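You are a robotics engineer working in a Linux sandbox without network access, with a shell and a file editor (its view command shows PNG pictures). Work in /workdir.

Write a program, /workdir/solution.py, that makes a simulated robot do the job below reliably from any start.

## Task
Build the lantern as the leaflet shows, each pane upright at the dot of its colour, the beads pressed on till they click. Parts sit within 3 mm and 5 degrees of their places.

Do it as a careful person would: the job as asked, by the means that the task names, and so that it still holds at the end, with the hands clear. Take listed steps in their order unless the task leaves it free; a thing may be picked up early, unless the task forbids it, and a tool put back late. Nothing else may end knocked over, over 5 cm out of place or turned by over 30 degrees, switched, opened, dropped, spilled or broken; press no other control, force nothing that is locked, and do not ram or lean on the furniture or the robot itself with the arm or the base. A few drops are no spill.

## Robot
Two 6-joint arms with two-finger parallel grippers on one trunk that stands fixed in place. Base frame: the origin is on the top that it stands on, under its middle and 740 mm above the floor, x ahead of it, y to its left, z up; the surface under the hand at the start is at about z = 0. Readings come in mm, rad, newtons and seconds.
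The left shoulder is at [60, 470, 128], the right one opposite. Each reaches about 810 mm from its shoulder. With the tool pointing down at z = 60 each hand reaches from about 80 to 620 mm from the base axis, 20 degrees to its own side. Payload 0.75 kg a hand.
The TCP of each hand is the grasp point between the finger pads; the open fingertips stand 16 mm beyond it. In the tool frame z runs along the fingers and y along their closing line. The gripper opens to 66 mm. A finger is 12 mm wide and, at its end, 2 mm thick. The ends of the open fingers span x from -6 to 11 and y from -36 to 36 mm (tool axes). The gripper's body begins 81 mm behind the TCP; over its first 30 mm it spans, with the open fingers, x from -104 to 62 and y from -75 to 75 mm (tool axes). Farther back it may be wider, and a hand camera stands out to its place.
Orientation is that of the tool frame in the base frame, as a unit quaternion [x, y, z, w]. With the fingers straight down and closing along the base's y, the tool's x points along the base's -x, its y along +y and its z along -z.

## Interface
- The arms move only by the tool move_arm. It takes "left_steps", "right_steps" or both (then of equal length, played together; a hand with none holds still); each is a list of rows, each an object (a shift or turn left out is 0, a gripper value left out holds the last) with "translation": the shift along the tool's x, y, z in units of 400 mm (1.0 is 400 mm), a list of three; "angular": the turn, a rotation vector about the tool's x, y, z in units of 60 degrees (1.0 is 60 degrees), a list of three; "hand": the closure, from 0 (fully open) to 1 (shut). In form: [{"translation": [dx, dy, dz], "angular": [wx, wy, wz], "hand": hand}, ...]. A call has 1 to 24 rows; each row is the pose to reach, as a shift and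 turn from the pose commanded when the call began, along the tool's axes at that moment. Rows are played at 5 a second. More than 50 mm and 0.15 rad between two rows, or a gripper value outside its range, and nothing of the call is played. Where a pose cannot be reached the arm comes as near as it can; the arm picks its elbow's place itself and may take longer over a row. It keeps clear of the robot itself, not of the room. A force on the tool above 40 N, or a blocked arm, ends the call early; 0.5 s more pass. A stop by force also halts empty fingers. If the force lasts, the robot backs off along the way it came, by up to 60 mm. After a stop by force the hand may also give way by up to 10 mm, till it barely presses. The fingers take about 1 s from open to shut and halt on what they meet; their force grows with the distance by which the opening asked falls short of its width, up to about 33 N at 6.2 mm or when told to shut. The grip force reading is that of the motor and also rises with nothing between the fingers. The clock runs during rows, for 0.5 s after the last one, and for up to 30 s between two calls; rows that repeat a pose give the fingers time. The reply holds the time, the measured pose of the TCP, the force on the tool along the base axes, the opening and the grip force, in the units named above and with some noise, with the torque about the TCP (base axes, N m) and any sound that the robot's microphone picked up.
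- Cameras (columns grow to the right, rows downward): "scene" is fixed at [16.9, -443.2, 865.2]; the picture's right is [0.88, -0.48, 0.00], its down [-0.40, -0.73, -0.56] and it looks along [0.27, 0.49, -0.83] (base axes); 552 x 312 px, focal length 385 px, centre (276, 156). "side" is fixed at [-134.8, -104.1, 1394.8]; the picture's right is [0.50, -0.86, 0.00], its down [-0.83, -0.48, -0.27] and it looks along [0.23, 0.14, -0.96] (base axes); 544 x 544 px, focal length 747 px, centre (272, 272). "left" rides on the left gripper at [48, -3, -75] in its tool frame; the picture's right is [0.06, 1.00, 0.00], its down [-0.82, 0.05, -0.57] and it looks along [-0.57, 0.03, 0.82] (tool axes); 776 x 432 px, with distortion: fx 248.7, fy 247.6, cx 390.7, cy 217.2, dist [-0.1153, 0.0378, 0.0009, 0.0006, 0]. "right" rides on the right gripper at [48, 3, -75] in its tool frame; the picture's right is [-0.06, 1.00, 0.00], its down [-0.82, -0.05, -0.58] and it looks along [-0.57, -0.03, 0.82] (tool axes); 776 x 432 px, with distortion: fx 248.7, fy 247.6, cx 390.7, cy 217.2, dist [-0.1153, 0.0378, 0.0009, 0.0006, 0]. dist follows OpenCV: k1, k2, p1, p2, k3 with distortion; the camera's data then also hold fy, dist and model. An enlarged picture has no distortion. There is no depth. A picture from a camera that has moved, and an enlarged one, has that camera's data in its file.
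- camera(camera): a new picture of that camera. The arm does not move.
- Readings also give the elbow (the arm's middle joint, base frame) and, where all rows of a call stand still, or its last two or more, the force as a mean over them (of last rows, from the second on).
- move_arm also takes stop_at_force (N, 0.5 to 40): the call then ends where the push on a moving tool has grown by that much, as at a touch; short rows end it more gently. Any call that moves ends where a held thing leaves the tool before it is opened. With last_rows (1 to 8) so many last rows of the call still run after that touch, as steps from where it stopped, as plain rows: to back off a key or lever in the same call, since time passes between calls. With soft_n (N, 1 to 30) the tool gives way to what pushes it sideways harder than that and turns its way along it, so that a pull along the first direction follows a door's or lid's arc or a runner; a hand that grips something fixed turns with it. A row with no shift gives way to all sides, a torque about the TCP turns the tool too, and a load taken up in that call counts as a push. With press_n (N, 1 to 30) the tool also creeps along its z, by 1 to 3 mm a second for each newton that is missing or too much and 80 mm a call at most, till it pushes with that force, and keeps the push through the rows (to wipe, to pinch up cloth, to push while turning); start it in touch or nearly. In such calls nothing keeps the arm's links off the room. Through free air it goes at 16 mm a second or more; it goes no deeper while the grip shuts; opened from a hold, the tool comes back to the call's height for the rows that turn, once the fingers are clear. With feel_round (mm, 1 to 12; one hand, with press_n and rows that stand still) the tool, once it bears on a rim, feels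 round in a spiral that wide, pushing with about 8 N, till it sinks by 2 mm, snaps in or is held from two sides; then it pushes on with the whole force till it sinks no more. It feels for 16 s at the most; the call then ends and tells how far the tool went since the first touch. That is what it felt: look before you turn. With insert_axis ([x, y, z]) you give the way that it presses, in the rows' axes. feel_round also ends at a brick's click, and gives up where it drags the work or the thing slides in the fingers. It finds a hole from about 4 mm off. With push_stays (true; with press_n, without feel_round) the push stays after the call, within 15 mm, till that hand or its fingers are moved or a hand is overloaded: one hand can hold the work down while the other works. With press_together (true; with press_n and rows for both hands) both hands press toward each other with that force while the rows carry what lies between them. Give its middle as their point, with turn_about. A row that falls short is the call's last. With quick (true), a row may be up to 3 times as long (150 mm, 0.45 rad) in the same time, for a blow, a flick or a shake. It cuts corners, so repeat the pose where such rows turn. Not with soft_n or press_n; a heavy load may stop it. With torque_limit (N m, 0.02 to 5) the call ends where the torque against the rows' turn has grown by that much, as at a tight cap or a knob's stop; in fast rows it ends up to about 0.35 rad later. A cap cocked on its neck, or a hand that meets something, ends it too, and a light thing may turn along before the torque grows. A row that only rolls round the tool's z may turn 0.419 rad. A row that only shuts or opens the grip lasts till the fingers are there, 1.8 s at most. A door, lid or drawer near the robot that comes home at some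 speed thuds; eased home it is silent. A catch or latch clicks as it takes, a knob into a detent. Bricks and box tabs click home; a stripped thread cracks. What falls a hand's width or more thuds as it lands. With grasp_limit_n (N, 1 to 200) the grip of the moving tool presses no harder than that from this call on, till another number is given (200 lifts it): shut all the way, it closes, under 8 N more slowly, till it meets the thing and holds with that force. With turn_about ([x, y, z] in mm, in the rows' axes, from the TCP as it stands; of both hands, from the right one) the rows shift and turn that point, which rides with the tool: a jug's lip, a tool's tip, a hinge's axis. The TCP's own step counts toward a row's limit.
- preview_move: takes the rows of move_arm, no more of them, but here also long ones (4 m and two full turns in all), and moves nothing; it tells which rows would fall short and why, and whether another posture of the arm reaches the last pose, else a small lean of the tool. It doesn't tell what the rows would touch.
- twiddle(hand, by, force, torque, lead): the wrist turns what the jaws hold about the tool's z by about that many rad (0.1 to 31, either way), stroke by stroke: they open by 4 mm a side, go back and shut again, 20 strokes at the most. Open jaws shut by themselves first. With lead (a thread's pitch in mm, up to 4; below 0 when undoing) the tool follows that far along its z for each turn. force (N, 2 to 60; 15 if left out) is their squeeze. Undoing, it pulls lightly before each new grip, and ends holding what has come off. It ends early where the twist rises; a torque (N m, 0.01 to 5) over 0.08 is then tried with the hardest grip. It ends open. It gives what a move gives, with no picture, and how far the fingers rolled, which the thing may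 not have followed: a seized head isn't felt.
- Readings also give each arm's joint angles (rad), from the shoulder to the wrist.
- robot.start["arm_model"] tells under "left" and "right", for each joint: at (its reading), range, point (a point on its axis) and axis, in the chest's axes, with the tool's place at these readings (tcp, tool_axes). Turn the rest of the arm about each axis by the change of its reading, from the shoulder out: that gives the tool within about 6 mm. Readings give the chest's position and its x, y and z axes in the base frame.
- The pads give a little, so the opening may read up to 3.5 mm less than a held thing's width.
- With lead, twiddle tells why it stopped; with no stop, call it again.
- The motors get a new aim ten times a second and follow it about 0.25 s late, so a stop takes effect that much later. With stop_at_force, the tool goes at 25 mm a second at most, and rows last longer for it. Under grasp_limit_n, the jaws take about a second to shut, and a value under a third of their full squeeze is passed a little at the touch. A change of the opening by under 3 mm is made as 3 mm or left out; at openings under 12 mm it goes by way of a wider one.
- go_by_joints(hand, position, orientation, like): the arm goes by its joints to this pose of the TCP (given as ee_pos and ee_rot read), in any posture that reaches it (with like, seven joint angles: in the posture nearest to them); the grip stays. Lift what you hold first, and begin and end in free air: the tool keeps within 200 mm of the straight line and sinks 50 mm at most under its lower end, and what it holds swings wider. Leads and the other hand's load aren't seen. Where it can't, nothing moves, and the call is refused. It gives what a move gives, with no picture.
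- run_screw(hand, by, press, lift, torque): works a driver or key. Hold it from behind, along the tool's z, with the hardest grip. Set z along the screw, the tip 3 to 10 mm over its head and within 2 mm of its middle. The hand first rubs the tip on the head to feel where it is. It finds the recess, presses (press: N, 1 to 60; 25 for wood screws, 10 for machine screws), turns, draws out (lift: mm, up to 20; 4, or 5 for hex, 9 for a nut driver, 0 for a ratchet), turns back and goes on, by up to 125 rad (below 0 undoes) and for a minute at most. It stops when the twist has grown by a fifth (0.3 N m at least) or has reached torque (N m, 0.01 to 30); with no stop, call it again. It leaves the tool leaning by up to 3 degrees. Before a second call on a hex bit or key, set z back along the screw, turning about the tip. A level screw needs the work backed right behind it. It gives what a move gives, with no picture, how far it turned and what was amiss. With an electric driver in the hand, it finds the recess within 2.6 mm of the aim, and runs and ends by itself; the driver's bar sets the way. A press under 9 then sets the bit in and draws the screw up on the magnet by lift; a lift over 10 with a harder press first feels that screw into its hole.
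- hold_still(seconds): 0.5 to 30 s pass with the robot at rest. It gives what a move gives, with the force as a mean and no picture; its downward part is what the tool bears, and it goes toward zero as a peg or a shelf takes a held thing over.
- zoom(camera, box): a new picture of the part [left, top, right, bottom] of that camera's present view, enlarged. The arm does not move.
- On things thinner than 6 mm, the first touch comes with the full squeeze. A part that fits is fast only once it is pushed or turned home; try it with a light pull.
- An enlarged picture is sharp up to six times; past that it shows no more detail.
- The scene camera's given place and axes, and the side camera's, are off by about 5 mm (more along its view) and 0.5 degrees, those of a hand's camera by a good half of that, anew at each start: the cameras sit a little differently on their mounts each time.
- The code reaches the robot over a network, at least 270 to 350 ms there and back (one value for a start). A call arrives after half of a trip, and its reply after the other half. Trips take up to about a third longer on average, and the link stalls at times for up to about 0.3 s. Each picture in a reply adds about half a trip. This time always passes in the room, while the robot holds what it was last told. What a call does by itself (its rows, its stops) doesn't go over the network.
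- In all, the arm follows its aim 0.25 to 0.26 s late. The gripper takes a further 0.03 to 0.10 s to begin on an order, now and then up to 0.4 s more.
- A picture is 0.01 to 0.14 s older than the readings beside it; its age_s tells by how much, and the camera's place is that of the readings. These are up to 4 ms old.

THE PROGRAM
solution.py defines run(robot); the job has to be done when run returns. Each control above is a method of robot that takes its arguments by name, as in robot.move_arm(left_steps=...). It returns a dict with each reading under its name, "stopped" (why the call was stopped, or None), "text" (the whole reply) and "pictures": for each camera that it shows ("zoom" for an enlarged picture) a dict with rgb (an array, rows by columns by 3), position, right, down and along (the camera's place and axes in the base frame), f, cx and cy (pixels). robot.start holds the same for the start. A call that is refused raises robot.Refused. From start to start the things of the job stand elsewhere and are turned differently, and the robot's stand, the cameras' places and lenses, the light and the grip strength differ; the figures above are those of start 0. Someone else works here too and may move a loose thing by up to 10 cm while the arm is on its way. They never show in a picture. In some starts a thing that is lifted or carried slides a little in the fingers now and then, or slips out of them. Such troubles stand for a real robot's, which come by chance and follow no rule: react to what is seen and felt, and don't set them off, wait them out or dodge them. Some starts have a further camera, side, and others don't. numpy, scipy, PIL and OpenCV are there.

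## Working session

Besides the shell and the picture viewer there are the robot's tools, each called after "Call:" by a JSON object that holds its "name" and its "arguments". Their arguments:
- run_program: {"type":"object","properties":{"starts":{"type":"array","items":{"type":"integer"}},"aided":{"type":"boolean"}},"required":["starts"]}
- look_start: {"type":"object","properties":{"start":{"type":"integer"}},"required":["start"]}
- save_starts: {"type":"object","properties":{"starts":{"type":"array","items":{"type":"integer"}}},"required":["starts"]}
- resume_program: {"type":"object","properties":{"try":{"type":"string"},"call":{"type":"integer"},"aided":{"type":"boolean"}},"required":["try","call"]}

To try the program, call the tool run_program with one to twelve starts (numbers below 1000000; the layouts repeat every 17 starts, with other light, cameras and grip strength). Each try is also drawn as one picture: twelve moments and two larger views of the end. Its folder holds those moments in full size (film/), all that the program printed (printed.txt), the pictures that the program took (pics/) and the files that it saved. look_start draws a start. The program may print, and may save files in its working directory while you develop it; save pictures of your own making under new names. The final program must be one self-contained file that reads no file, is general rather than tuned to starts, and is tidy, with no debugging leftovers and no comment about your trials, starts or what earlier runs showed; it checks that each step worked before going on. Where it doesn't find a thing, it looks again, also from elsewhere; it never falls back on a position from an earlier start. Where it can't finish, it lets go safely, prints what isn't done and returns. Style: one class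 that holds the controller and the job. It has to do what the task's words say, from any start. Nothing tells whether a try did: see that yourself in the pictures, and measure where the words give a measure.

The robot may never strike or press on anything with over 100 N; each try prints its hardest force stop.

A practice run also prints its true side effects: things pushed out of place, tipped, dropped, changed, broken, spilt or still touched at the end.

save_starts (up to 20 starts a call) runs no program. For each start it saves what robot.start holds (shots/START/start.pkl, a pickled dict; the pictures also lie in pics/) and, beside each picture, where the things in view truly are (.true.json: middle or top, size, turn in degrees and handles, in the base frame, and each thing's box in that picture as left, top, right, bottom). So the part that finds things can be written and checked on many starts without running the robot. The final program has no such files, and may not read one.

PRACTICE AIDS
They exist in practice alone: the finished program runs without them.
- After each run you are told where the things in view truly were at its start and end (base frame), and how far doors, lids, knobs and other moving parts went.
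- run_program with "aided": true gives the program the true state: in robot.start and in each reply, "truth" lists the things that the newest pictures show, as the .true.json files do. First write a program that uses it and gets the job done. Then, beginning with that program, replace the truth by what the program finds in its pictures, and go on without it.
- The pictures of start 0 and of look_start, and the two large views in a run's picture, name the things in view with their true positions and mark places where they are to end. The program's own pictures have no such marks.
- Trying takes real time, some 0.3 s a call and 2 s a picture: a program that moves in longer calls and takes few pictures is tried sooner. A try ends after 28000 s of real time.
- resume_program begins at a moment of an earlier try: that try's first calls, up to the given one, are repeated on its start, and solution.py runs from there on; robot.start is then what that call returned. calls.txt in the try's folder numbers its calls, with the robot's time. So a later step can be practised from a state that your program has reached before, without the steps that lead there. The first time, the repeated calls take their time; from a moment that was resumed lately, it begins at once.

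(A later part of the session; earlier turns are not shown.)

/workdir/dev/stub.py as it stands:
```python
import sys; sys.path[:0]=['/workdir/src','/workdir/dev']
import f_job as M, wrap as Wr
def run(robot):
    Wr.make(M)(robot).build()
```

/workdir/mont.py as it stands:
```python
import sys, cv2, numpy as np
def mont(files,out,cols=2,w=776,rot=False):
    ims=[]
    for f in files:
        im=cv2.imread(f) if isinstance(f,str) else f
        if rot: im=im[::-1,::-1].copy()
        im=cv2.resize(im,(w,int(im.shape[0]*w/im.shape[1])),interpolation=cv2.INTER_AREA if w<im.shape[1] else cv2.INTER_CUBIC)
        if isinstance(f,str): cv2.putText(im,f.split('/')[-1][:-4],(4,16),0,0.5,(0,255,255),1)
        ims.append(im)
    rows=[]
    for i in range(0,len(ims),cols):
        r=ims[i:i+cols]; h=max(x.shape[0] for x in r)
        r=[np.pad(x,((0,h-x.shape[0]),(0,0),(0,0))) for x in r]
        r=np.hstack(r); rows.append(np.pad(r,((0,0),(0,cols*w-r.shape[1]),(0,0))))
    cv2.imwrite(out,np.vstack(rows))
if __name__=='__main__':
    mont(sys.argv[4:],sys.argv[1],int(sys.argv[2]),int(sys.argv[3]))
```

View /workdir/m2.png

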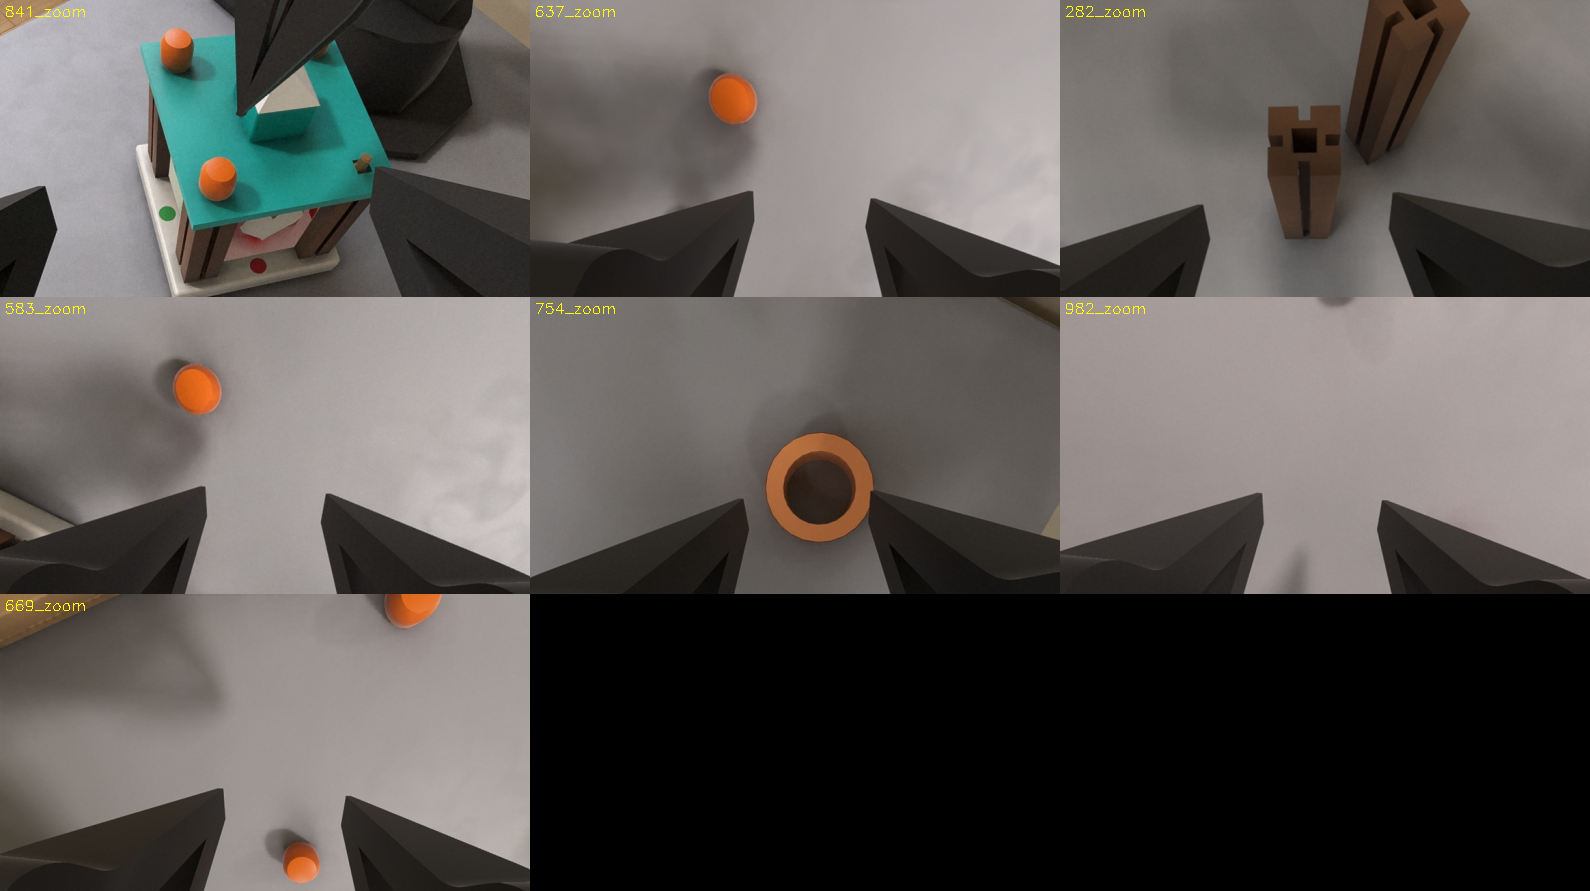

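Call:
{"name": "run_program", "arguments": {"starts": [133,134,135,136,137,140,142,143,144,146,149,157]}}

```text
start 133: the program ran to its end; ended at 1670 s after 783 calls; force stops 0; side effects: none; picture: runs/054_start133/film.png
truly, at the start (base frame, mm): lantern base middle [319.0, 63.0, 62.0], turned 40.0 degrees; battery tea light middle [141.0, 122.0, 18.0], turned 19.0 degrees; grooved post middle [285.0, -81.0, 45.0], turned -126.0 degrees; grooved post middle [46.0, 139.0, 45.0], turned 118.0 degrees; grooved post middle [221.0, 262.0, 45.0], turned -49.0 degrees; grooved post middle [110.0, 62.0, 45.0], turned 101.0 degrees; lantern pane middle [291.0, -244.0, 51.0], turned 14.0 degrees; lantern pane middle [316.0, -343.0, 51.0], turned 14.0 degrees; lantern pane middle [280.0, -198.0, 51.0], turned 14.0 degrees; lantern pane middle [304.0, -295.0, 51.0], turned 14.0 degrees; lantern roof middle [315.0, 308.0, 21.0], turned -176.0 degrees; cap bead middle [149.0, -23.0, 9.0], turned -20.0 degrees; cap bead middle [77.0, -181.0, 9.0], turned 5.0 degrees; cap bead middle [201.0, -100.0, 9.0], turned 178.0 degrees; cap bead middle [110.0, -58.0, 9.0], turned -108.0 degrees; slotted block middle [298.0, -269.0, 11.0], turned -76.0 degrees
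truly, at the end (base frame, mm): lantern base middle [273.0, 82.0, 62.0], turned 37.0 degrees; battery tea light middle [272.0, 82.0, 38.0], turned 146.0 degrees; grooved post middle [281.0, 141.0, 65.0], turned 33.0 degrees; grooved post middle [214.0, 91.0, 65.0], turned 40.0 degrees; grooved post middle [264.0, 24.0, 65.0], turned -143.0 degrees; grooved post middle [331.0, 74.0, 65.0], turned 38.0 degrees; lantern pane middle [247.0, 117.0, 65.0], turned -143.0 degrees; lantern pane middle [239.0, 57.0, 65.0], turned -54.0 degrees; lantern pane middle [306.0, 107.0, 65.0], turned 127.0 degrees; lantern pane middle [297.0, 48.0, 65.0], turned -144.0 degrees; lantern roof middle [273.0, 82.0, 131.0], turned -53.0 degrees; cap bead middle [214.0, 91.0, 125.0], turned -12.0 degrees; cap bead middle [331.0, 74.0, 125.0], turned -78.0 degrees; cap bead middle [281.0, 141.0, 125.0], turned -162.0 degrees; cap bead middle [264.0, 24.0, 125.0], turned -89.0 degrees; slotted block middle [298.0, -270.0, 11.0], turned -76.0 degrees
Looking again, as the light or the base isn't where it should be.
Looking again, as the bead isn't where it was.
The lantern is built.

start 134: the program ran to its end; ended at 1694 s after 793 calls; force stops 0; side effects: none; picture: runs/054_start134/film.png
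truly, at the start (base frame, mm): lantern base middle [275.0, 50.0, 62.0], turned -89.0 degrees; battery tea light middle [284.0, 205.0, 18.0], turned -122.0 degrees; grooved post middle [222.0, 339.0, 45.0], turned 56.0 degrees; grooved post middle [417.0, 211.0, 45.0], turned -135.0 degrees; grooved post middle [378.0, 412.0, 45.0], turned -29.0 degrees; grooved post middle [113.0, 136.0, 45.0], turned -168.0 degrees; lantern pane middle [454.0, -145.0, 51.0], turned -9.0 degrees; lantern pane middle [438.0, -247.0, 51.0], turned -9.0 degrees; lantern pane middle [461.0, -98.0, 51.0], turned -9.0 degrees; lantern pane middle [446.0, -197.0, 51.0], turned -9.0 degrees; lantern roof middle [269.0, 446.0, 21.0], turned 75.0 degrees; cap bead middle [228.0, -58.0, 9.0], turned -151.0 degrees; cap bead middle [117.0, -82.0, 9.0], turned -94.0 degrees; cap bead middle [365.0, -74.0, 9.0], turned 130.0 degrees; cap bead middle [89.0, -15.0, 9.0], turned -140.0 degrees; slotted block middle [450.0, -171.0, 11.0], turned -99.0 degrees
truly, at the end (base frame, mm): lantern base middle [275.0, 50.0, 62.0], turned -88.0 degrees; battery tea light middle [275.0, 50.0, 38.0], turned -60.0 degrees; grooved post middle [232.0, 90.0, 65.0], turned -89.0 degrees; grooved post middle [318.0, 9.0, 65.0], turned 3.0 degrees; grooved post middle [316.0, 93.0, 65.0], turned -87.0 degrees; grooved post middle [234.0, 6.0, 65.0], turned 177.0 degrees; lantern pane middle [317.0, 51.0, 65.0], turned 91.0 degrees; lantern pane middle [274.0, 91.0, 65.0], turned -179.0 degrees; lantern pane middle [276.0, 7.0, 65.0], turned 2.0 degrees; lantern pane middle [233.0, 48.0, 65.0], turned -88.0 degrees; lantern roof middle [274.0, 50.0, 131.0], turned -88.0 degrees; cap bead middle [232.0, 90.0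, 125.0], turned 71.0 degrees; cap bead middle [316.0, 93.0, 125.0], turned -70.0 degrees; cap bead middle [234.0, 6.0, 125.0], turned -14.0 degrees; cap bead middle [318.0, 9.0, 125.0], turned -18.0 degrees
Looking again, as the light isn't where it was.
The lantern is built.

start 135: the program ran to its end; ended at 1784 s after 798 calls; force stops 0; side effects: none; picture: runs/054_start135/film.png
truly, at the start (base frame, mm): lantern base middle [90.0, 223.0, 62.0], turned 0.0 degrees; battery tea light middle [457.0, 95.0, 18.0], turned -20.0 degrees; grooved post middle [364.0, 312.0, 45.0], turned 79.0 degrees; grooved post middle [154.0, 0.0, 45.0], turned 154.0 degrees; grooved post middle [475.0, 8.0, 45.0], turned 155.0 degrees; grooved post middle [331.0, -93.0, 45.0], turned 65.0 degrees; lantern pane middle [328.0, -229.0, 51.0], turned 2.0 degrees; lantern pane middle [332.0, -332.0, 51.0], turned 2.0 degrees; lantern pane middle [327.0, -182.0, 51.0], turned 2.0 degrees; lantern pane middle [330.0, -282.0, 51.0], turned 2.0 degrees; lantern roof middle [255.0, 441.0, 21.0], turned -10.0 degrees; cap bead middle [222.0, 39.0, 9.0], turned 33.0 degrees; cap bead middle [223.0, -114.0, 9.0], turned 40.0 degrees; cap bead middle [321.0, -33.0, 9.0], turned -149.0 degrees; cap bead middle [229.0, -60.0, 9.0], turned -127.0 degrees; slotted block middle [329.0, -256.0, 11.0], turned -88.0 degrees
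truly, at the end (base frame, mm): lantern base middle [90.0, 227.0, 62.0], turned -1.0 degrees; battery tea light middle [91.0, 227.0, 38.0], turned -171.0 degrees; grooved post middle [133.0, 269.0, 65.0], turned -1.0 degrees; grooved post middle [48.0, 186.0, 65.0], turned 1.0 degrees; grooved post middle [49.0, 270.0, 65.0], turned 2.0 degrees; grooved post middle [132.0, 185.0, 65.0], turned -90.0 degrees; lantern pane middle [91.0, 270.0, 65.0], turned -1.0 degrees; lantern pane middle [48.0, 228.0, 65.0], turned -91.0 degrees; lantern pane middle [132.0, 227.0, 65.0], turned -91.0 degrees; lantern pane middle [90.0, 186.0, 65.0], turned -1.0 degrees; lantern roof middle [91.0, 227.0, 131.0], turned 89.0 degrees; cap bead middle [132.0, 185.0, 125.0], turned 38.0 degrees; cap bead middle [49.0, 270.0, 125.0], turned 32.0 degrees; cap bead middle [48.0, 186.0, 125.0], turned 146.0 degrees; cap bead middle [133.0, 269.0, 125.0], turned -130.0 degrees; slotted block middle [329.0, -255.0, 11.0], turned -88.0 degrees
The lantern is built.

start 136: the program ran to its end; ended at 2053 s after 981 calls; force stops 2, the hardest at 45 N; side effects: none; picture: runs/054_start136/film.png
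truly, at the start (base frame, mm): lantern base middle [320.0, 52.0, 62.0], turned 156.0 degrees; battery tea light middle [261.0, 356.0, 18.0], turned 102.0 degrees; grooved post middle [165.0, 96.0, 45.0], turned -75.0 degrees; grooved post middle [85.0, 229.0, 45.0], turned 174.0 degrees; grooved post middle [268.0, 280.0, 45.0], turned 59.0 degrees; grooved post middle [344.0, 208.0, 45.0], turned -125.0 degrees; lantern pane middle [238.0, -161.0, 51.0], turned -5.0 degrees; lantern pane middle [228.0, -263.0, 51.0], turned -5.0 degrees; lantern pane middle [242.0, -114.0, 51.0], turned -5.0 degrees; lantern pane middle [233.0, -214.0, 51.0], turned -5.0 degrees; lantern roof middle [357.0, 515.0, 21.0], turned 36.0 degrees; cap bead middle [140.0, 6.0, 9.0], turned -158.0 degrees; cap bead middle [86.0, -159.0, 9.0], turned -105.0 degrees; cap bead middle [124.0, -33.0, 9.0], turned -102.0 degrees; cap bead middle [193.0, -39.0, 9.0], turned -4.0 degrees; leaflet middle [564.0, 3.0, 133.0], turned -85.0 degrees
truly, at the end (base frame, mm): lantern base middle [278.0, 84.0, 62.0], turned 154.0 degrees; battery tea light middle [110.0, 60.0, 18.0], turned -36.0 degrees; grooved post middle [165.0, 96.0, 45.0], turned -75.0 degrees; grooved post middle [85.0, 229.0, 45.0], turned 174.0 degrees; grooved post middle [268.0, 280.0, 45.0], turned 59.0 degrees; grooved post middle [344.0, 208.0, 45.0], turned -125.0 degrees; lantern pane middle [238.0, -161.0, 51.0], turned -5.0 degrees; lantern pane middle [228.0, -263.0, 51.0], turned -5.0 degrees; lantern pane middle [242.0, -114.0, 51.0], turned -5.0 degrees; lantern pane middle [233.0, -214.0, 51.0], turned -5.0 degrees; lantern roof middle [357.0, 515.0, 21.0], turned 36.0 degrees; cap bead middle [140.0, 6.0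, 9.0], turned -158.0 degrees; cap bead middle [86.0, -159.0, 9.0], turned -105.0 degrees; cap bead middle [124.0, -33.0, 9.0], turned -102.0 degrees; cap bead middle [193.0, -39.0, 9.0], turned -4.0 degrees; glue stick lid middle [600.0, 610.0, 76.0], turned -40.0 degrees
Stopped, as the light doesn't go into its place. Not fitted: light, post, post, post, post, green pane, blue pane, red pane, yellow pane, roof, bead, bead, bead, bead.

start 137: the program ran to its end; ended at 2579 s after 1218 calls; force stops 0; side effects: none; picture: runs/054_start137/film.png
truly, at the start (base frame, mm): lantern base middle [370.0, -48.0, 62.0], turned 165.0 degrees; battery tea light middle [104.0, 27.0, 18.0], turned 174.0 degrees; grooved post middle [157.0, -27.0, 45.0], turned 104.0 degrees; grooved post middle [331.0, 222.0, 45.0], turned 179.0 degrees; grooved post middle [99.0, 82.0, 45.0], turned 111.0 degrees; grooved post middle [225.0, 110.0, 45.0], turned -28.0 degrees; lantern pane middle [368.0, -238.0, 51.0], turned -23.0 degrees; lantern pane middle [328.0, -333.0, 51.0], turned -23.0 degrees; lantern pane middle [386.0, -194.0, 51.0], turned -23.0 degrees; lantern pane middle [347.0, -287.0, 51.0], turned -23.0 degrees; lantern roof middle [535.0, 275.0, 21.0], turned 175.0 degrees; cap bead middle [54.0, -143.0, 9.0], turned 136.0 degrees; cap bead middle [129.0, -117.0, 9.0], turned -74.0 degrees; cap bead middle [266.0, -127.0, 9.0], turned 50.0 degrees; cap bead middle [161.0, -252.0, 9.0], turned 68.0 degrees; slotted block middle [357.0, -262.0, 11.0], turned -113.0 degrees
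truly, at the end (base frame, mm): lantern base middle [371.0, -47.0, 62.0], turned 165.0 degrees; battery tea light middle [370.0, -48.0, 38.0], turned -81.0 degrees; grooved post middle [401.0, -99.0, 65.0], turned -15.0 degrees; grooved post middle [422.0, -18.0, 65.0], turned -106.0 degrees; grooved post middle [319.0, -77.0, 65.0], turned 75.0 degrees; grooved post middle [341.0, 4.0, 65.0], turned -15.0 degrees; lantern pane middle [359.0, -88.0, 65.0], turned -15.0 degrees; lantern pane middle [411.0, -59.0, 65.0], turned -104.0 degrees; lantern pane middle [331.0, -37.0, 65.0], turned -105.0 degrees; lantern pane middle [381.0, -7.0, 65.0], turned -15.0 degrees; lantern roof middle [370.0, -48.0, 131.0], turned -105.0 degrees; cap bead middle [341.0, 4.0, 125.0], turned 173.0 degrees; cap bead middle [161.0, 12.0, 9.0], turned 121.0 degrees; cap bead middle [266.0, -127.0, 9.0], turned 50.0 degrees; cap bead middle [161.0, -252.0, 9.0], turned 68.0 degrees; slotted block middle [355.0, -265.0, 11.0], turned -113.0 degrees
Looking again, as the bead can't be brought to its place as it is held.
Looking again, as the bead can't be brought to its place as it is held.
Looking again, as the bead can't be brought to its place as it is held.
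Looking again, as the bead can't be brought to its place as it is held.
Looking again, as the bead can't be brought to its place as it is held.
Looking again, as the bead can't be brought to its place as it is held.
Stopped, as the bead can't be brought to its place as it is held. Not fitted: bead, bead, bead.

start 140: the program ran to its end; ended at 1961 s after 915 calls; force stops 0; side effects: none; picture: runs/054_start140/film.png
truly, at the start (base frame, mm): lantern base middle [95.0, 269.0, 62.0], turned 61.0 degrees; battery tea light middle [295.0, 130.0, 18.0], turned -118.0 degrees; grooved post middle [180.0, -42.0, 45.0], turned -25.0 degrees; grooved post middle [324.0, -34.0, 45.0], turned 83.0 degrees; grooved post middle [206.0, 15.0, 45.0], turned 59.0 degrees; grooved post middle [248.0, -95.0, 45.0], turned -111.0 degrees; lantern pane middle [369.0, -186.0, 51.0], turned -15.0 degrees; lantern pane middle [342.0, -285.0, 51.0], turned -15.0 degrees; lantern pane middle [381.0, -141.0, 51.0], turned -15.0 degrees; lantern pane middle [355.0, -237.0, 51.0], turned -15.0 degrees; lantern roof middle [356.0, 288.0, 21.0], turned 68.0 degrees; cap bead middle [79.0, -206.0, 9.0], turned 66.0 degrees; cap bead middle [242.0, -194.0, 9.0], turned -98.0 degrees; cap bead middle [327.0, -76.0, 9.0], turned -143.0 degrees; cap bead middle [240.0, -268.0, 9.0], turned 23.0 degrees; slotted block middle [362.0, -212.0, 11.0], turned -105.0 degrees
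truly, at the end (base frame, mm): lantern base middle [96.0, 266.0, 62.0], turned 61.0 degrees; battery tea light middle [96.0, 266.0, 38.0], turned -149.0 degrees; grooved post middle [38.0, 250.0, 65.0], turned -119.0 degrees; grooved post middle [79.0, 323.0, 65.0], turned 59.0 degrees; grooved post middle [153.0, 282.0, 65.0], turned 61.0 degrees; grooved post middle [112.0, 209.0, 65.0], turned 151.0 degrees; lantern pane middle [59.0, 286.0, 65.0], turned 61.0 degrees; lantern pane middle [75.0, 229.0, 65.0], turned -29.0 degrees; lantern pane middle [116.0, 302.0, 65.0], turned 151.0 degrees; lantern pane middle [132.0, 245.0, 65.0], turned -120.0 degrees; lantern roof middle [96.0, 266.0, 131.0], turned 151.0 degrees; cap bead middle [38.0, 250.0, 125.0], turned -115.0 degrees; cap bead middle [112.0, 209.0, 125.0], turned -97.0 degrees; cap bead middle [79.0, 324.0, 125.0], turned 129.0 degrees; cap bead middle [153.0, 283.0, 125.0], turned 36.0 degrees; glue stick lid middle [600.0, 460.0, 76.0], turned -40.0 degrees
The lantern is built.

start 142: the program ran to its end; ended at 1971 s after 939 calls; force stops 0; side effects: none; picture: runs/054_start142/film.png
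truly, at the start (base frame, mm): lantern base middle [358.0, 186.0, 62.0], turned 75.0 degrees; battery tea light middle [418.0, 355.0, 18.0], turned -68.0 degrees; grooved post middle [413.0, 297.0, 45.0], turned -63.0 degrees; grooved post middle [87.0, 195.0, 45.0], turned 97.0 degrees; grooved post middle [123.0, 73.0, 45.0], turned -106.0 degrees; grooved post middle [396.0, 31.0, 45.0], turned 174.0 degrees; lantern pane middle [369.0, -139.0, 51.0], turned -10.0 degrees; lantern pane middle [352.0, -241.0, 51.0], turned -10.0 degrees; lantern pane middle [377.0, -93.0, 51.0], turned -10.0 degrees; lantern pane middle [360.0, -191.0, 51.0], turned -10.0 degrees; lantern roof middle [372.0, 591.0, 21.0], turned -67.0 degrees; cap bead middle [158.0, 112.0, 9.0], turned -179.0 degrees; cap bead middle [173.0, 41.0, 9.0], turned -109.0 degrees; cap bead middle [227.0, 83.0, 9.0], turned -65.0 degrees; cap bead middle [298.0, -1.0, 9.0], turned -155.0 degrees; slotted block middle [365.0, -165.0, 11.0], turned -100.0 degrees
truly, at the end (base frame, mm): lantern base middle [357.0, 186.0, 62.0], turned 75.0 degrees; battery tea light middle [358.0, 186.0, 38.0], turned -84.0 degrees; grooved post middle [387.0, 134.0, 65.0], turned 76.0 degrees; grooved post middle [409.0, 216.0, 65.0], turned 72.0 degrees; grooved post middle [327.0, 238.0, 65.0], turned -14.0 degrees; grooved post middle [306.0, 156.0, 65.0], turned -106.0 degrees; lantern pane middle [317.0, 197.0, 65.0], turned 75.0 degrees; lantern pane middle [347.0, 145.0, 65.0], turned -15.0 degrees; lantern pane middle [367.0, 227.0, 65.0], turned -15.0 degrees; lantern pane middle [397.0, 175.0, 65.0], turned 75.0 degrees; lantern roof middle [357.0, 186.0, 131.0], turned 165.0 degrees; cap bead middle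 [387.0, 135.0, 125.0], turned -28.0 degrees; cap bead middle [408.0, 216.0, 125.0], turned 50.0 degrees; cap bead middle [306.0, 156.0, 125.0], turned -155.0 degrees; cap bead middle [327.0, 238.0, 125.0], turned -125.0 degrees
Looking again, as the light isn't where it was.
The lantern is built.

start 143: the program ran to its end; ended at 1844 s after 912 calls; force stops 0; side effects: none; picture: runs/054_start143/film.png
truly, at the start (base frame, mm): lantern base middle [430.0, -70.0, 62.0], turned -73.0 degrees; battery tea light middle [341.0, 47.0, 18.0], turned -163.0 degrees; grooved post middle [388.0, 145.0, 45.0], turned -32.0 degrees; grooved post middle [329.0, 158.0, 45.0], turned 116.0 degrees; grooved post middle [159.0, 100.0, 45.0], turned 22.0 degrees; grooved post middle [280.0, -164.0, 45.0], turned 88.0 degrees; lantern pane middle [361.0, -327.0, 51.0], turned 25.0 degrees; lantern pane middle [404.0, -421.0, 51.0], turned 25.0 degrees; lantern pane middle [341.0, -285.0, 51.0], turned 25.0 degrees; lantern pane middle [383.0, -375.0, 51.0], turned 25.0 degrees; lantern roof middle [190.0, 326.0, 21.0], turned 175.0 degrees; cap bead middle [94.0, -170.0, 9.0], turned 82.0 degrees; cap bead middle [212.0, -267.0, 9.0], turned 81.0 degrees; cap bead middle [234.0, -216.0, 9.0], turned 101.0 degrees; cap bead middle [102.0, -306.0, 9.0], turned -115.0 degrees; slotted block middle [372.0, -351.0, 11.0], turned -65.0 degrees
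truly, at the end (base frame, mm): lantern base middle [431.0, -69.0, 62.0], turned -73.0 degrees; battery tea light middle [431.0, -68.0, 38.0], turned 45.0 degrees; grooved post middle [484.0, -96.0, 65.0], turned 17.0 degrees; grooved post middle [404.0, -122.0, 65.0], turned -162.0 degrees; grooved post middle [379.0, -41.0, 65.0], turned -163.0 degrees; grooved post middle [459.0, -16.0, 65.0], turned 111.0 degrees; lantern pane middle [472.0, -56.0, 65.0], turned -73.0 degrees; lantern pane middle [419.0, -29.0, 65.0], turned -163.0 degrees; lantern pane middle [444.0, -109.0, 65.0], turned 17.0 degrees; lantern pane middle [392.0, -81.0, 65.0], turned 107.0 degrees; lantern roof middle [431.0, -68.0, 131.0], turned 17.0 degrees; cap bead middle [459.0, -16.0, 125.0], turned 99.0 degrees; cap bead middle [379.0, -41.0, 125.0], turned -174.0 degrees; cap bead middle [404.0, -121.0, 125.0], turned 119.0 degrees; cap bead middle [484.0, -96.0, 125.0], turned 42.0 degrees; slotted block middle [372.0, -351.0, 11.0], turned -65.0 degrees
The lantern is built.

start 144: the program ran to its end; ended at 1537 s after 734 calls; force stops 0; side effects: none; picture: runs/054_start144/film.png
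truly, at the start (base frame, mm): lantern base middle [251.0, 19.0, 62.0], turned -88.0 degrees; battery tea light middle [332.0, 171.0, 18.0], turned -59.0 degrees; grooved post middle [436.0, 58.0, 45.0], turned 178.0 degrees; grooved post middle [427.0, 149.0, 45.0], turned 122.0 degrees; grooved post middle [211.0, 319.0, 45.0], turned 41.0 degrees; grooved post middle [379.0, 31.0, 45.0], turned 104.0 degrees; lantern pane middle [417.0, -154.0, 51.0], turned -33.0 degrees; lantern pane middle [361.0, -240.0, 51.0], turned -33.0 degrees; lantern pane middle [443.0, -114.0, 51.0], turned -33.0 degrees; lantern pane middle [388.0, -198.0, 51.0], turned -33.0 degrees; lantern roof middle [319.0, 338.0, 21.0], turned -82.0 degrees; cap bead middle [122.0, -25.0, 9.0], turned -57.0 degrees; cap bead middle [136.0, -123.0, 9.0], turned -90.0 degrees; cap bead middle [280.0, -80.0, 9.0], turned -115.0 degrees; cap bead middle [175.0, -133.0, 9.0], turned -77.0 degrees; slotted block middle [402.0, -176.0, 11.0], turned -123.0 degrees
truly, at the end (base frame, mm): lantern base middle [252.0, 20.0, 62.0], turned -89.0 degrees; battery tea light middle [251.0, 21.0, 38.0], turned -87.0 degrees; grooved post middle [210.0, -22.0, 65.0], turned -178.0 degrees; grooved post middle [293.0, 64.0, 65.0], turned 93.0 degrees; grooved post middle [295.0, -20.0, 65.0], turned -89.0 degrees; grooved post middle [209.0, 62.0, 65.0], turned -179.0 degrees; lantern pane middle [294.0, 22.0, 65.0], turned -89.0 degrees; lantern pane middle [251.0, 62.0, 65.0], turned 1.0 degrees; lantern pane middle [252.0, -21.0, 65.0], turned 2.0 degrees; lantern pane middle [209.0, 20.0, 65.0], turned -89.0 degrees; lantern roof middle [252.0, 20.0, 131.0], turned -89.0 degrees; cap bead middle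 [211.0, -22.0, 125.0], turned 146.0 degrees; cap bead middle [293.0, 63.0, 125.0], turned -112.0 degrees; cap bead middle [295.0, -20.0, 125.0], turned 152.0 degrees; cap bead middle [209.0, 61.0, 125.0], turned -111.0 degrees
The lantern is built.

start 146: the program ran to its end; ended at 1608 s after 762 calls; force stops 0; side effects: none; picture: runs/054_start146/film.png
truly, at the start (base frame, mm): lantern base middle [225.0, 78.0, 62.0], turned -10.0 degrees; battery tea light middle [82.0, -152.0, 18.0], turned 58.0 degrees; grooved post middle [162.0, -75.0, 45.0], turned -135.0 degrees; grooved post middle [97.0, -23.0, 45.0], turned -27.0 degrees; grooved post middle [-30.0, -164.0, 45.0], turned 31.0 degrees; grooved post middle [-33.0, 104.0, 45.0], turned 80.0 degrees; lantern pane middle [34.0, 209.0, 51.0], turned -169.0 degrees; lantern pane middle [14.0, 310.0, 51.0], turned -169.0 degrees; lantern pane middle [43.0, 162.0, 51.0], turned -169.0 degrees; lantern pane middle [23.0, 260.0, 51.0], turned -169.0 degrees; lantern roof middle [134.0, -270.0, 21.0], turned 2.0 degrees; cap bead middle [276.0, 218.0, 9.0], turned 145.0 degrees; cap bead middle [386.0, 148.0, 9.0], turned 12.0 degrees; cap bead middle [94.0, 69.0, 9.0], turned -146.0 degrees; cap bead middle [254.0, 291.0, 9.0], turned -57.0 degrees; slotted block middle [28.0, 235.0, 11.0], turned 101.0 degrees
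truly, at the end (base frame, mm): lantern base middle [224.0, 77.0, 62.0], turned -9.0 degrees; battery tea light middle [224.0, 76.0, 38.0], turned 94.0 degrees; grooved post middle [189.0, 125.0, 65.0], turned 81.0 degrees; grooved post middle [176.0, 42.0, 65.0], turned 78.0 degrees; grooved post middle [259.0, 29.0, 65.0], turned -100.0 degrees; grooved post middle [272.0, 112.0, 65.0], turned -103.0 degrees; lantern pane middle [231.0, 119.0, 65.0], turned -8.0 degrees; lantern pane middle [182.0, 84.0, 65.0], turned 81.0 degrees; lantern pane middle [265.0, 70.0, 65.0], turned -98.0 degrees; lantern pane middle [217.0, 35.0, 65.0], turned -9.0 degrees; lantern roof middle [224.0, 77.0, 131.0], turned 171.0 degrees; cap bead middle [259.0, 29.0, 125.0], turned -151.0 degrees; cap bead middle [189.0, 125.0, 125.0], turned -119.0 degrees; cap bead middle [272.0, 112.0, 125.0], turned 122.0 degrees; cap bead middle [176.0, 42.0, 125.0], turned 151.0 degrees
The lantern is built.

start 149: the program ran to its end; ended at 1928 s after 863 calls; force stops 1, the hardest at 42 N; side effects: none; picture: runs/054_start149/film.png
truly, at the start (base frame, mm): lantern base middle [467.0, -24.0, 62.0], turned -2.0 degrees; battery tea light middle [339.0, 387.0, 18.0], turned -174.0 degrees; grooved post middle [214.0, 211.0, 45.0], turned -10.0 degrees; grooved post middle [312.0, 41.0, 45.0], turned -136.0 degrees; grooved post middle [389.0, 570.0, 45.0], turned -46.0 degrees; grooved post middle [511.0, 383.0, 45.0], turned -6.0 degrees; lantern pane middle [340.0, -138.0, 51.0], turned 2.0 degrees; lantern pane middle [343.0, -241.0, 51.0], turned 2.0 degrees; lantern pane middle [339.0, -91.0, 51.0], turned 2.0 degrees; lantern pane middle [341.0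, -191.0, 51.0], turned 2.0 degrees; lantern roof middle [419.0, 234.0, 21.0], turned -91.0 degrees; cap bead middle [128.0, -62.0, 9.0], turned -28.0 degrees; cap bead middle [120.0, -13.0, 9.0], turned -11.0 degrees; cap bead middle [326.0, 124.0, 9.0], turned -81.0 degrees; cap bead middle [212.0, -20.0, 9.0], turned -34.0 degrees; slotted block middle [341.0, -164.0, 11.0], turned -88.0 degrees
truly, at the end (base frame, mm): lantern base middle [466.0, -23.0, 62.0], turned -1.0 degrees; battery tea light middle [466.0, -23.0, 38.0], turned -84.0 degrees; grooved post middle [507.0, -66.0, 65.0], turned -4.0 degrees; grooved post middle [423.0, -64.0, 65.0], turned -94.0 degrees; grooved post middle [509.0, 18.0, 65.0], turned -1.0 degrees; grooved post middle [425.0, 20.0, 65.0], turned 89.0 degrees; lantern pane middle [466.0, 19.0, 65.0], turned 179.0 degrees; lantern pane middle [425.0, -22.0, 65.0], turned -91.0 degrees; lantern pane middle [509.0, -23.0, 65.0], turned 89.0 degrees; lantern pane middle [465.0, -65.0, 65.0], turned 179.0 degrees; lantern roof middle [466.0, -23.0, 131.0], turned -91.0 degrees; cap bead middle [507.0, -66.0, 125.0], turned -142.0 degrees; cap bead middle [425.0, 20.0, 125.0], turned -136.0 degrees; cap bead middle [509.0, 18.0, 125.0], turned -155.0 degrees; cap bead middle [423.0, -64.0, 125.0], turned -54.0 degrees
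Looking again, as the light isn't where it was.
Looking again, as the fingers missed the light.
The lantern is built.

start 157: the program ran to its end; ended at 1665 s after 770 calls; force stops 0; side effects: none; picture: runs/054_start157/film.png
truly, at the start (base frame, mm): lantern base middle [95.0, 269.0, 62.0], turned 61.0 degrees; battery tea light middle [295.0, 130.0, 18.0], turned -118.0 degrees; grooved post middle [180.0, -42.0, 45.0], turned -25.0 degrees; grooved post middle [324.0, -34.0, 45.0], turned 83.0 degrees; grooved post middle [206.0, 15.0, 45.0], turned 59.0 degrees; grooved post middle [248.0, -95.0, 45.0], turned -111.0 degrees; lantern pane middle [369.0, -186.0, 51.0], turned -15.0 degrees; lantern pane middle [342.0, -285.0, 51.0], turned -15.0 degrees; lantern pane middle [381.0, -141.0, 51.0], turned -15.0 degrees; lantern pane middle [355.0, -237.0, 51.0], turned -15.0 degrees; lantern roof middle [356.0, 288.0, 21.0], turned 68.0 degrees; cap bead middle [79.0, -206.0, 9.0], turned 66.0 degrees; cap bead middle [242.0, -194.0, 9.0], turned -98.0 degrees; cap bead middle [327.0, -76.0, 9.0], turned -143.0 degrees; cap bead middle [240.0, -268.0, 9.0], turned 23.0 degrees; slotted block middle [362.0, -212.0, 11.0], turned -105.0 degrees
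truly, at the end (base frame, mm): lantern base middle [95.0, 268.0, 62.0], turned 61.0 degrees; battery tea light middle [96.0, 268.0, 38.0], turned -151.0 degrees; grooved post middle [38.0, 251.0, 65.0], turned -119.0 degrees; grooved post middle [79.0, 325.0, 65.0], turned 61.0 degrees; grooved post middle [152.0, 285.0, 65.0], turned 61.0 degrees; grooved post middle [112.0, 211.0, 65.0], turned 151.0 degrees; lantern pane middle [58.0, 287.0, 65.0], turned 61.0 degrees; lantern pane middle [75.0, 231.0, 65.0], turned -29.0 degrees; lantern pane middle [116.0, 304.0, 65.0], turned 151.0 degrees; lantern pane middle [132.0, 247.0, 65.0], turned 61.0 degrees; lantern roof middle [95.0, 268.0, 131.0], turned 151.0 degrees; cap bead middle [38.0, 252.0, 125.0], turned -118.0 degrees; cap bead middle [112.0, 211.0, 125.0], turned -94.0 degrees; cap bead middle [78.0, 325.0, 125.0], turned 133.0 degrees; cap bead middle [152.0, 285.0, 125.0], turned 21.0 degrees; glue stick lid middle [600.0, 460.0, 76.0], turned -40.0 degrees
The lantern is built.
```

```bash
cd /workdir && cmp solution.py /tmp/solution_v1.py && diff -rq -x __pycache__ src /tmp/src_053; ls runs/054_start136/pics/*zoom.png | sed -E 's/.*\/([0-9]*)_zoom.png/\1/' | sort -n | tr '\n' ' '; grep -v -E "s (move_arm|zoom)$" runs/054_start136/calls.txt
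```

```text
009 012 014 017 021 023 026 030 031 035 038 040 043 044 049 052 056 062 063 067 070 074 076 077 080 082 087 094 106 108 109 113 114 130 131 148 149 162 163 177 178 191 192 206 207 222 224 225 228 229 243 244 257 258 270 271 287 288 300 301 313 314 337 349 351 352 356 357 368 369 381 382 398 399 414 415 427 428 439 441 459 461 462 465 466 479 480 494 495 506 507 521 522 534 535 549 550 572 583 585 586 590 591 604 606 607 610 611 633 645 655 657 658 661 662 674 675 686 688 689 692 693 707 708 721 722 731 732 743 744 759 760 774 775 798 810 820 822 823 827 828 841 842 857 858 873 874 886 887 903 904 916 917 934 936 937 940 941 953 954 965 966 981 982 995 996 1011 1012 1023 1024 3 5.9 s go_by_joints
5 11.0 s go_by_joints
546 1160.3 s go_by_joints
567 1213.6 s go_by_joints
```

View /workdir/runs/054_start136/film.png

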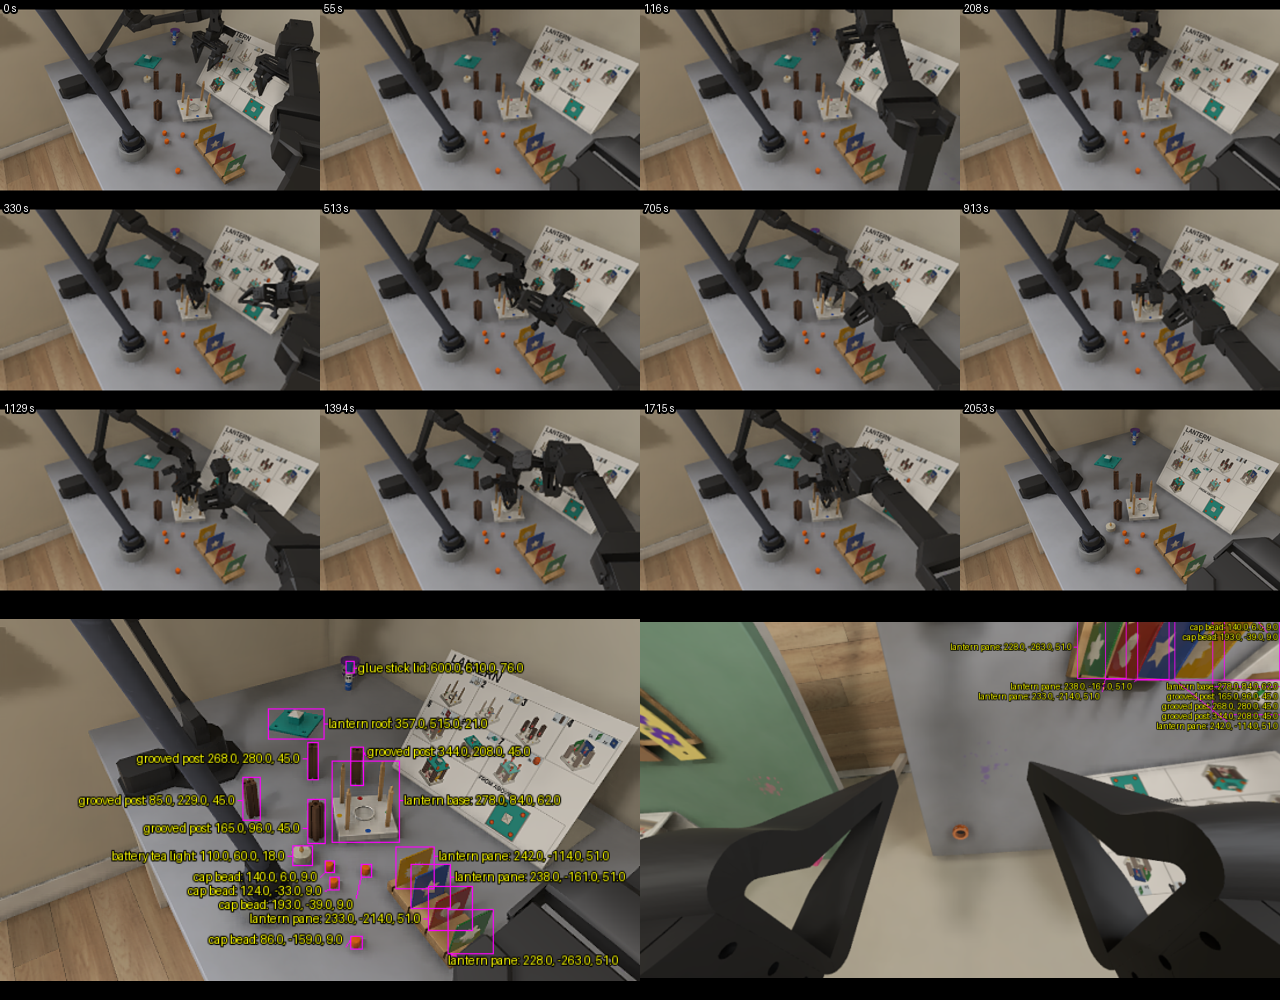

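```bash
cd /workdir && cp dev/stub.py solution.py && python3 mont.py m1.png 4 400 $(for n in 106 108 109 113 114 130 131 148 149 162 163 177 178 191 192 206; do echo runs/054_start136/pics/${n}_zoom.png; done) && ls -la m1.png
```

```text
-rw-r--r-- 1 agent agent 1877735 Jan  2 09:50 m1.png
```

Call:
{"name": "run_program", "arguments": {"starts": [136,137]}}

```text
start 136: the program ran to its end; ended at 2223 s after 1051 calls; force stops 1, the hardest at 40 N; side effects: none; picture: runs/055_start136/film.png
truly, at the start (base frame, mm): lantern base middle [320.0, 52.0, 62.0], turned 156.0 degrees; battery tea light middle [261.0, 356.0, 18.0], turned 102.0 degrees; grooved post middle [165.0, 96.0, 45.0], turned -75.0 degrees; grooved post middle [85.0, 229.0, 45.0], turned 174.0 degrees; grooved post middle [268.0, 280.0, 45.0], turned 59.0 degrees; grooved post middle [344.0, 208.0, 45.0], turned -125.0 degrees; lantern pane middle [238.0, -161.0, 51.0], turned -5.0 degrees; lantern pane middle [228.0, -263.0, 51.0], turned -5.0 degrees; lantern pane middle [242.0, -114.0, 51.0], turned -5.0 degrees; lantern pane middle [233.0, -214.0, 51.0], turned -5.0 degrees; lantern roof middle [357.0, 515.0, 21.0], turned 36.0 degrees; cap bead middle [140.0, 6.0, 9.0], turned -158.0 degrees; cap bead middle [86.0, -159.0, 9.0], turned -105.0 degrees; cap bead middle [124.0, -33.0, 9.0], turned -102.0 degrees; cap bead middle [193.0, -39.0, 9.0], turned -4.0 degrees; leaflet middle [564.0, 3.0, 133.0], turned -85.0 degrees
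truly, at the end (base frame, mm): lantern base middle [308.0, 19.0, 62.0], turned 150.0 degrees; battery tea light middle [189.0, 41.0, 18.0], turned 10.0 degrees; grooved post middle [165.0, 96.0, 45.0], turned -75.0 degrees; grooved post middle [85.0, 229.0, 45.0], turned 174.0 degrees; grooved post middle [268.0, 280.0, 45.0], turned 59.0 degrees; grooved post middle [344.0, 208.0, 45.0], turned -125.0 degrees; lantern pane middle [238.0, -161.0, 51.0], turned -5.0 degrees; lantern pane middle [228.0, -263.0, 51.0], turned -5.0 degrees; lantern pane middle [242.0, -114.0, 51.0], turned -5.0 degrees; lantern pane middle [233.0, -214.0, 51.0], turned -5.0 degrees; lantern roof middle [357.0, 515.0, 21.0], turned 36.0 degrees; cap bead middle [140.0, 6.0, 9.0], turned -158.0 degrees; cap bead middle [86.0, -159.0, 9.0], turned -105.0 degrees; cap bead middle [124.0, -33.0, 9.0], turned -102.0 degrees; cap bead middle [193.0, -39.0, 9.0], turned -4.0 degrees; glue stick lid middle [600.0, 610.0, 76.0], turned -40.0 degrees
Looking again, as the left arm didn't get where it was sent.
Stopped, as the light doesn't go into its place. Not fitted: light, post, post, post, post, green pane, blue pane, red pane, yellow pane, roof, bead, bead, bead, bead.

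start 137: the program ran to its end; ended at 457 s after 191 calls; force stops 0; side effects: none; picture: runs/055_start137/film.png
truly, at the start (base frame, mm): lantern base middle [370.0, -48.0, 62.0], turned 165.0 degrees; battery tea light middle [104.0, 27.0, 18.0], turned 174.0 degrees; grooved post middle [157.0, -27.0, 45.0], turned 104.0 degrees; grooved post middle [331.0, 222.0, 45.0], turned 179.0 degrees; grooved post middle [99.0, 82.0, 45.0], turned 111.0 degrees; grooved post middle [225.0, 110.0, 45.0], turned -28.0 degrees; lantern pane middle [368.0, -238.0, 51.0], turned -23.0 degrees; lantern pane middle [328.0, -333.0, 51.0], turned -23.0 degrees; lantern pane middle [386.0, -194.0, 51.0], turned -23.0 degrees; lantern pane middle [347.0, -287.0, 51.0], turned -23.0 degrees; lantern roof middle [535.0, 275.0, 21.0], turned 175.0 degrees; cap bead middle [54.0, -143.0, 9.0], turned 136.0 degrees; cap bead middle [129.0, -117.0, 9.0], turned -74.0 degrees; cap bead middle [266.0, -127.0, 9.0], turned 50.0 degrees; cap bead middle [161.0, -252.0, 9.0], turned 68.0 degrees; slotted block middle [357.0, -262.0, 11.0], turned -113.0 degrees
truly, at the end (base frame, mm): lantern base middle [370.0, -48.0, 62.0], turned 165.0 degrees; battery tea light middle [104.0, 27.0, 18.0], turned 174.0 degrees; grooved post middle [157.0, -27.0, 45.0], turned 104.0 degrees; grooved post middle [331.0, 222.0, 45.0], turned 179.0 degrees; grooved post middle [99.0, 82.0, 45.0], turned 111.0 degrees; grooved post middle [225.0, 110.0, 45.0], turned -28.0 degrees; lantern pane middle [368.0, -238.0, 51.0], turned -23.0 degrees; lantern pane middle [328.0, -333.0, 51.0], turned -23.0 degrees; lantern pane middle [386.0, -194.0, 51.0], turned -23.0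 degrees; lantern pane middle [347.0, -287.0, 51.0], turned -23.0 degrees; lantern roof middle [535.0, 275.0, 21.0], turned 175.0 degrees; cap bead middle [54.0, -143.0, 9.0], turned 136.0 degrees; cap bead middle [129.0, -117.0, 9.0], turned -74.0 degrees; cap bead middle [266.0, -127.0, 9.0], turned 50.0 degrees; cap bead middle [161.0, -252.0, 9.0], turned 68.0 degrees; slotted block middle [357.0, -262.0, 11.0], turned -113.0 degrees
Stopped, as the base wasn't seen well enough. Not fitted: all parts.
```

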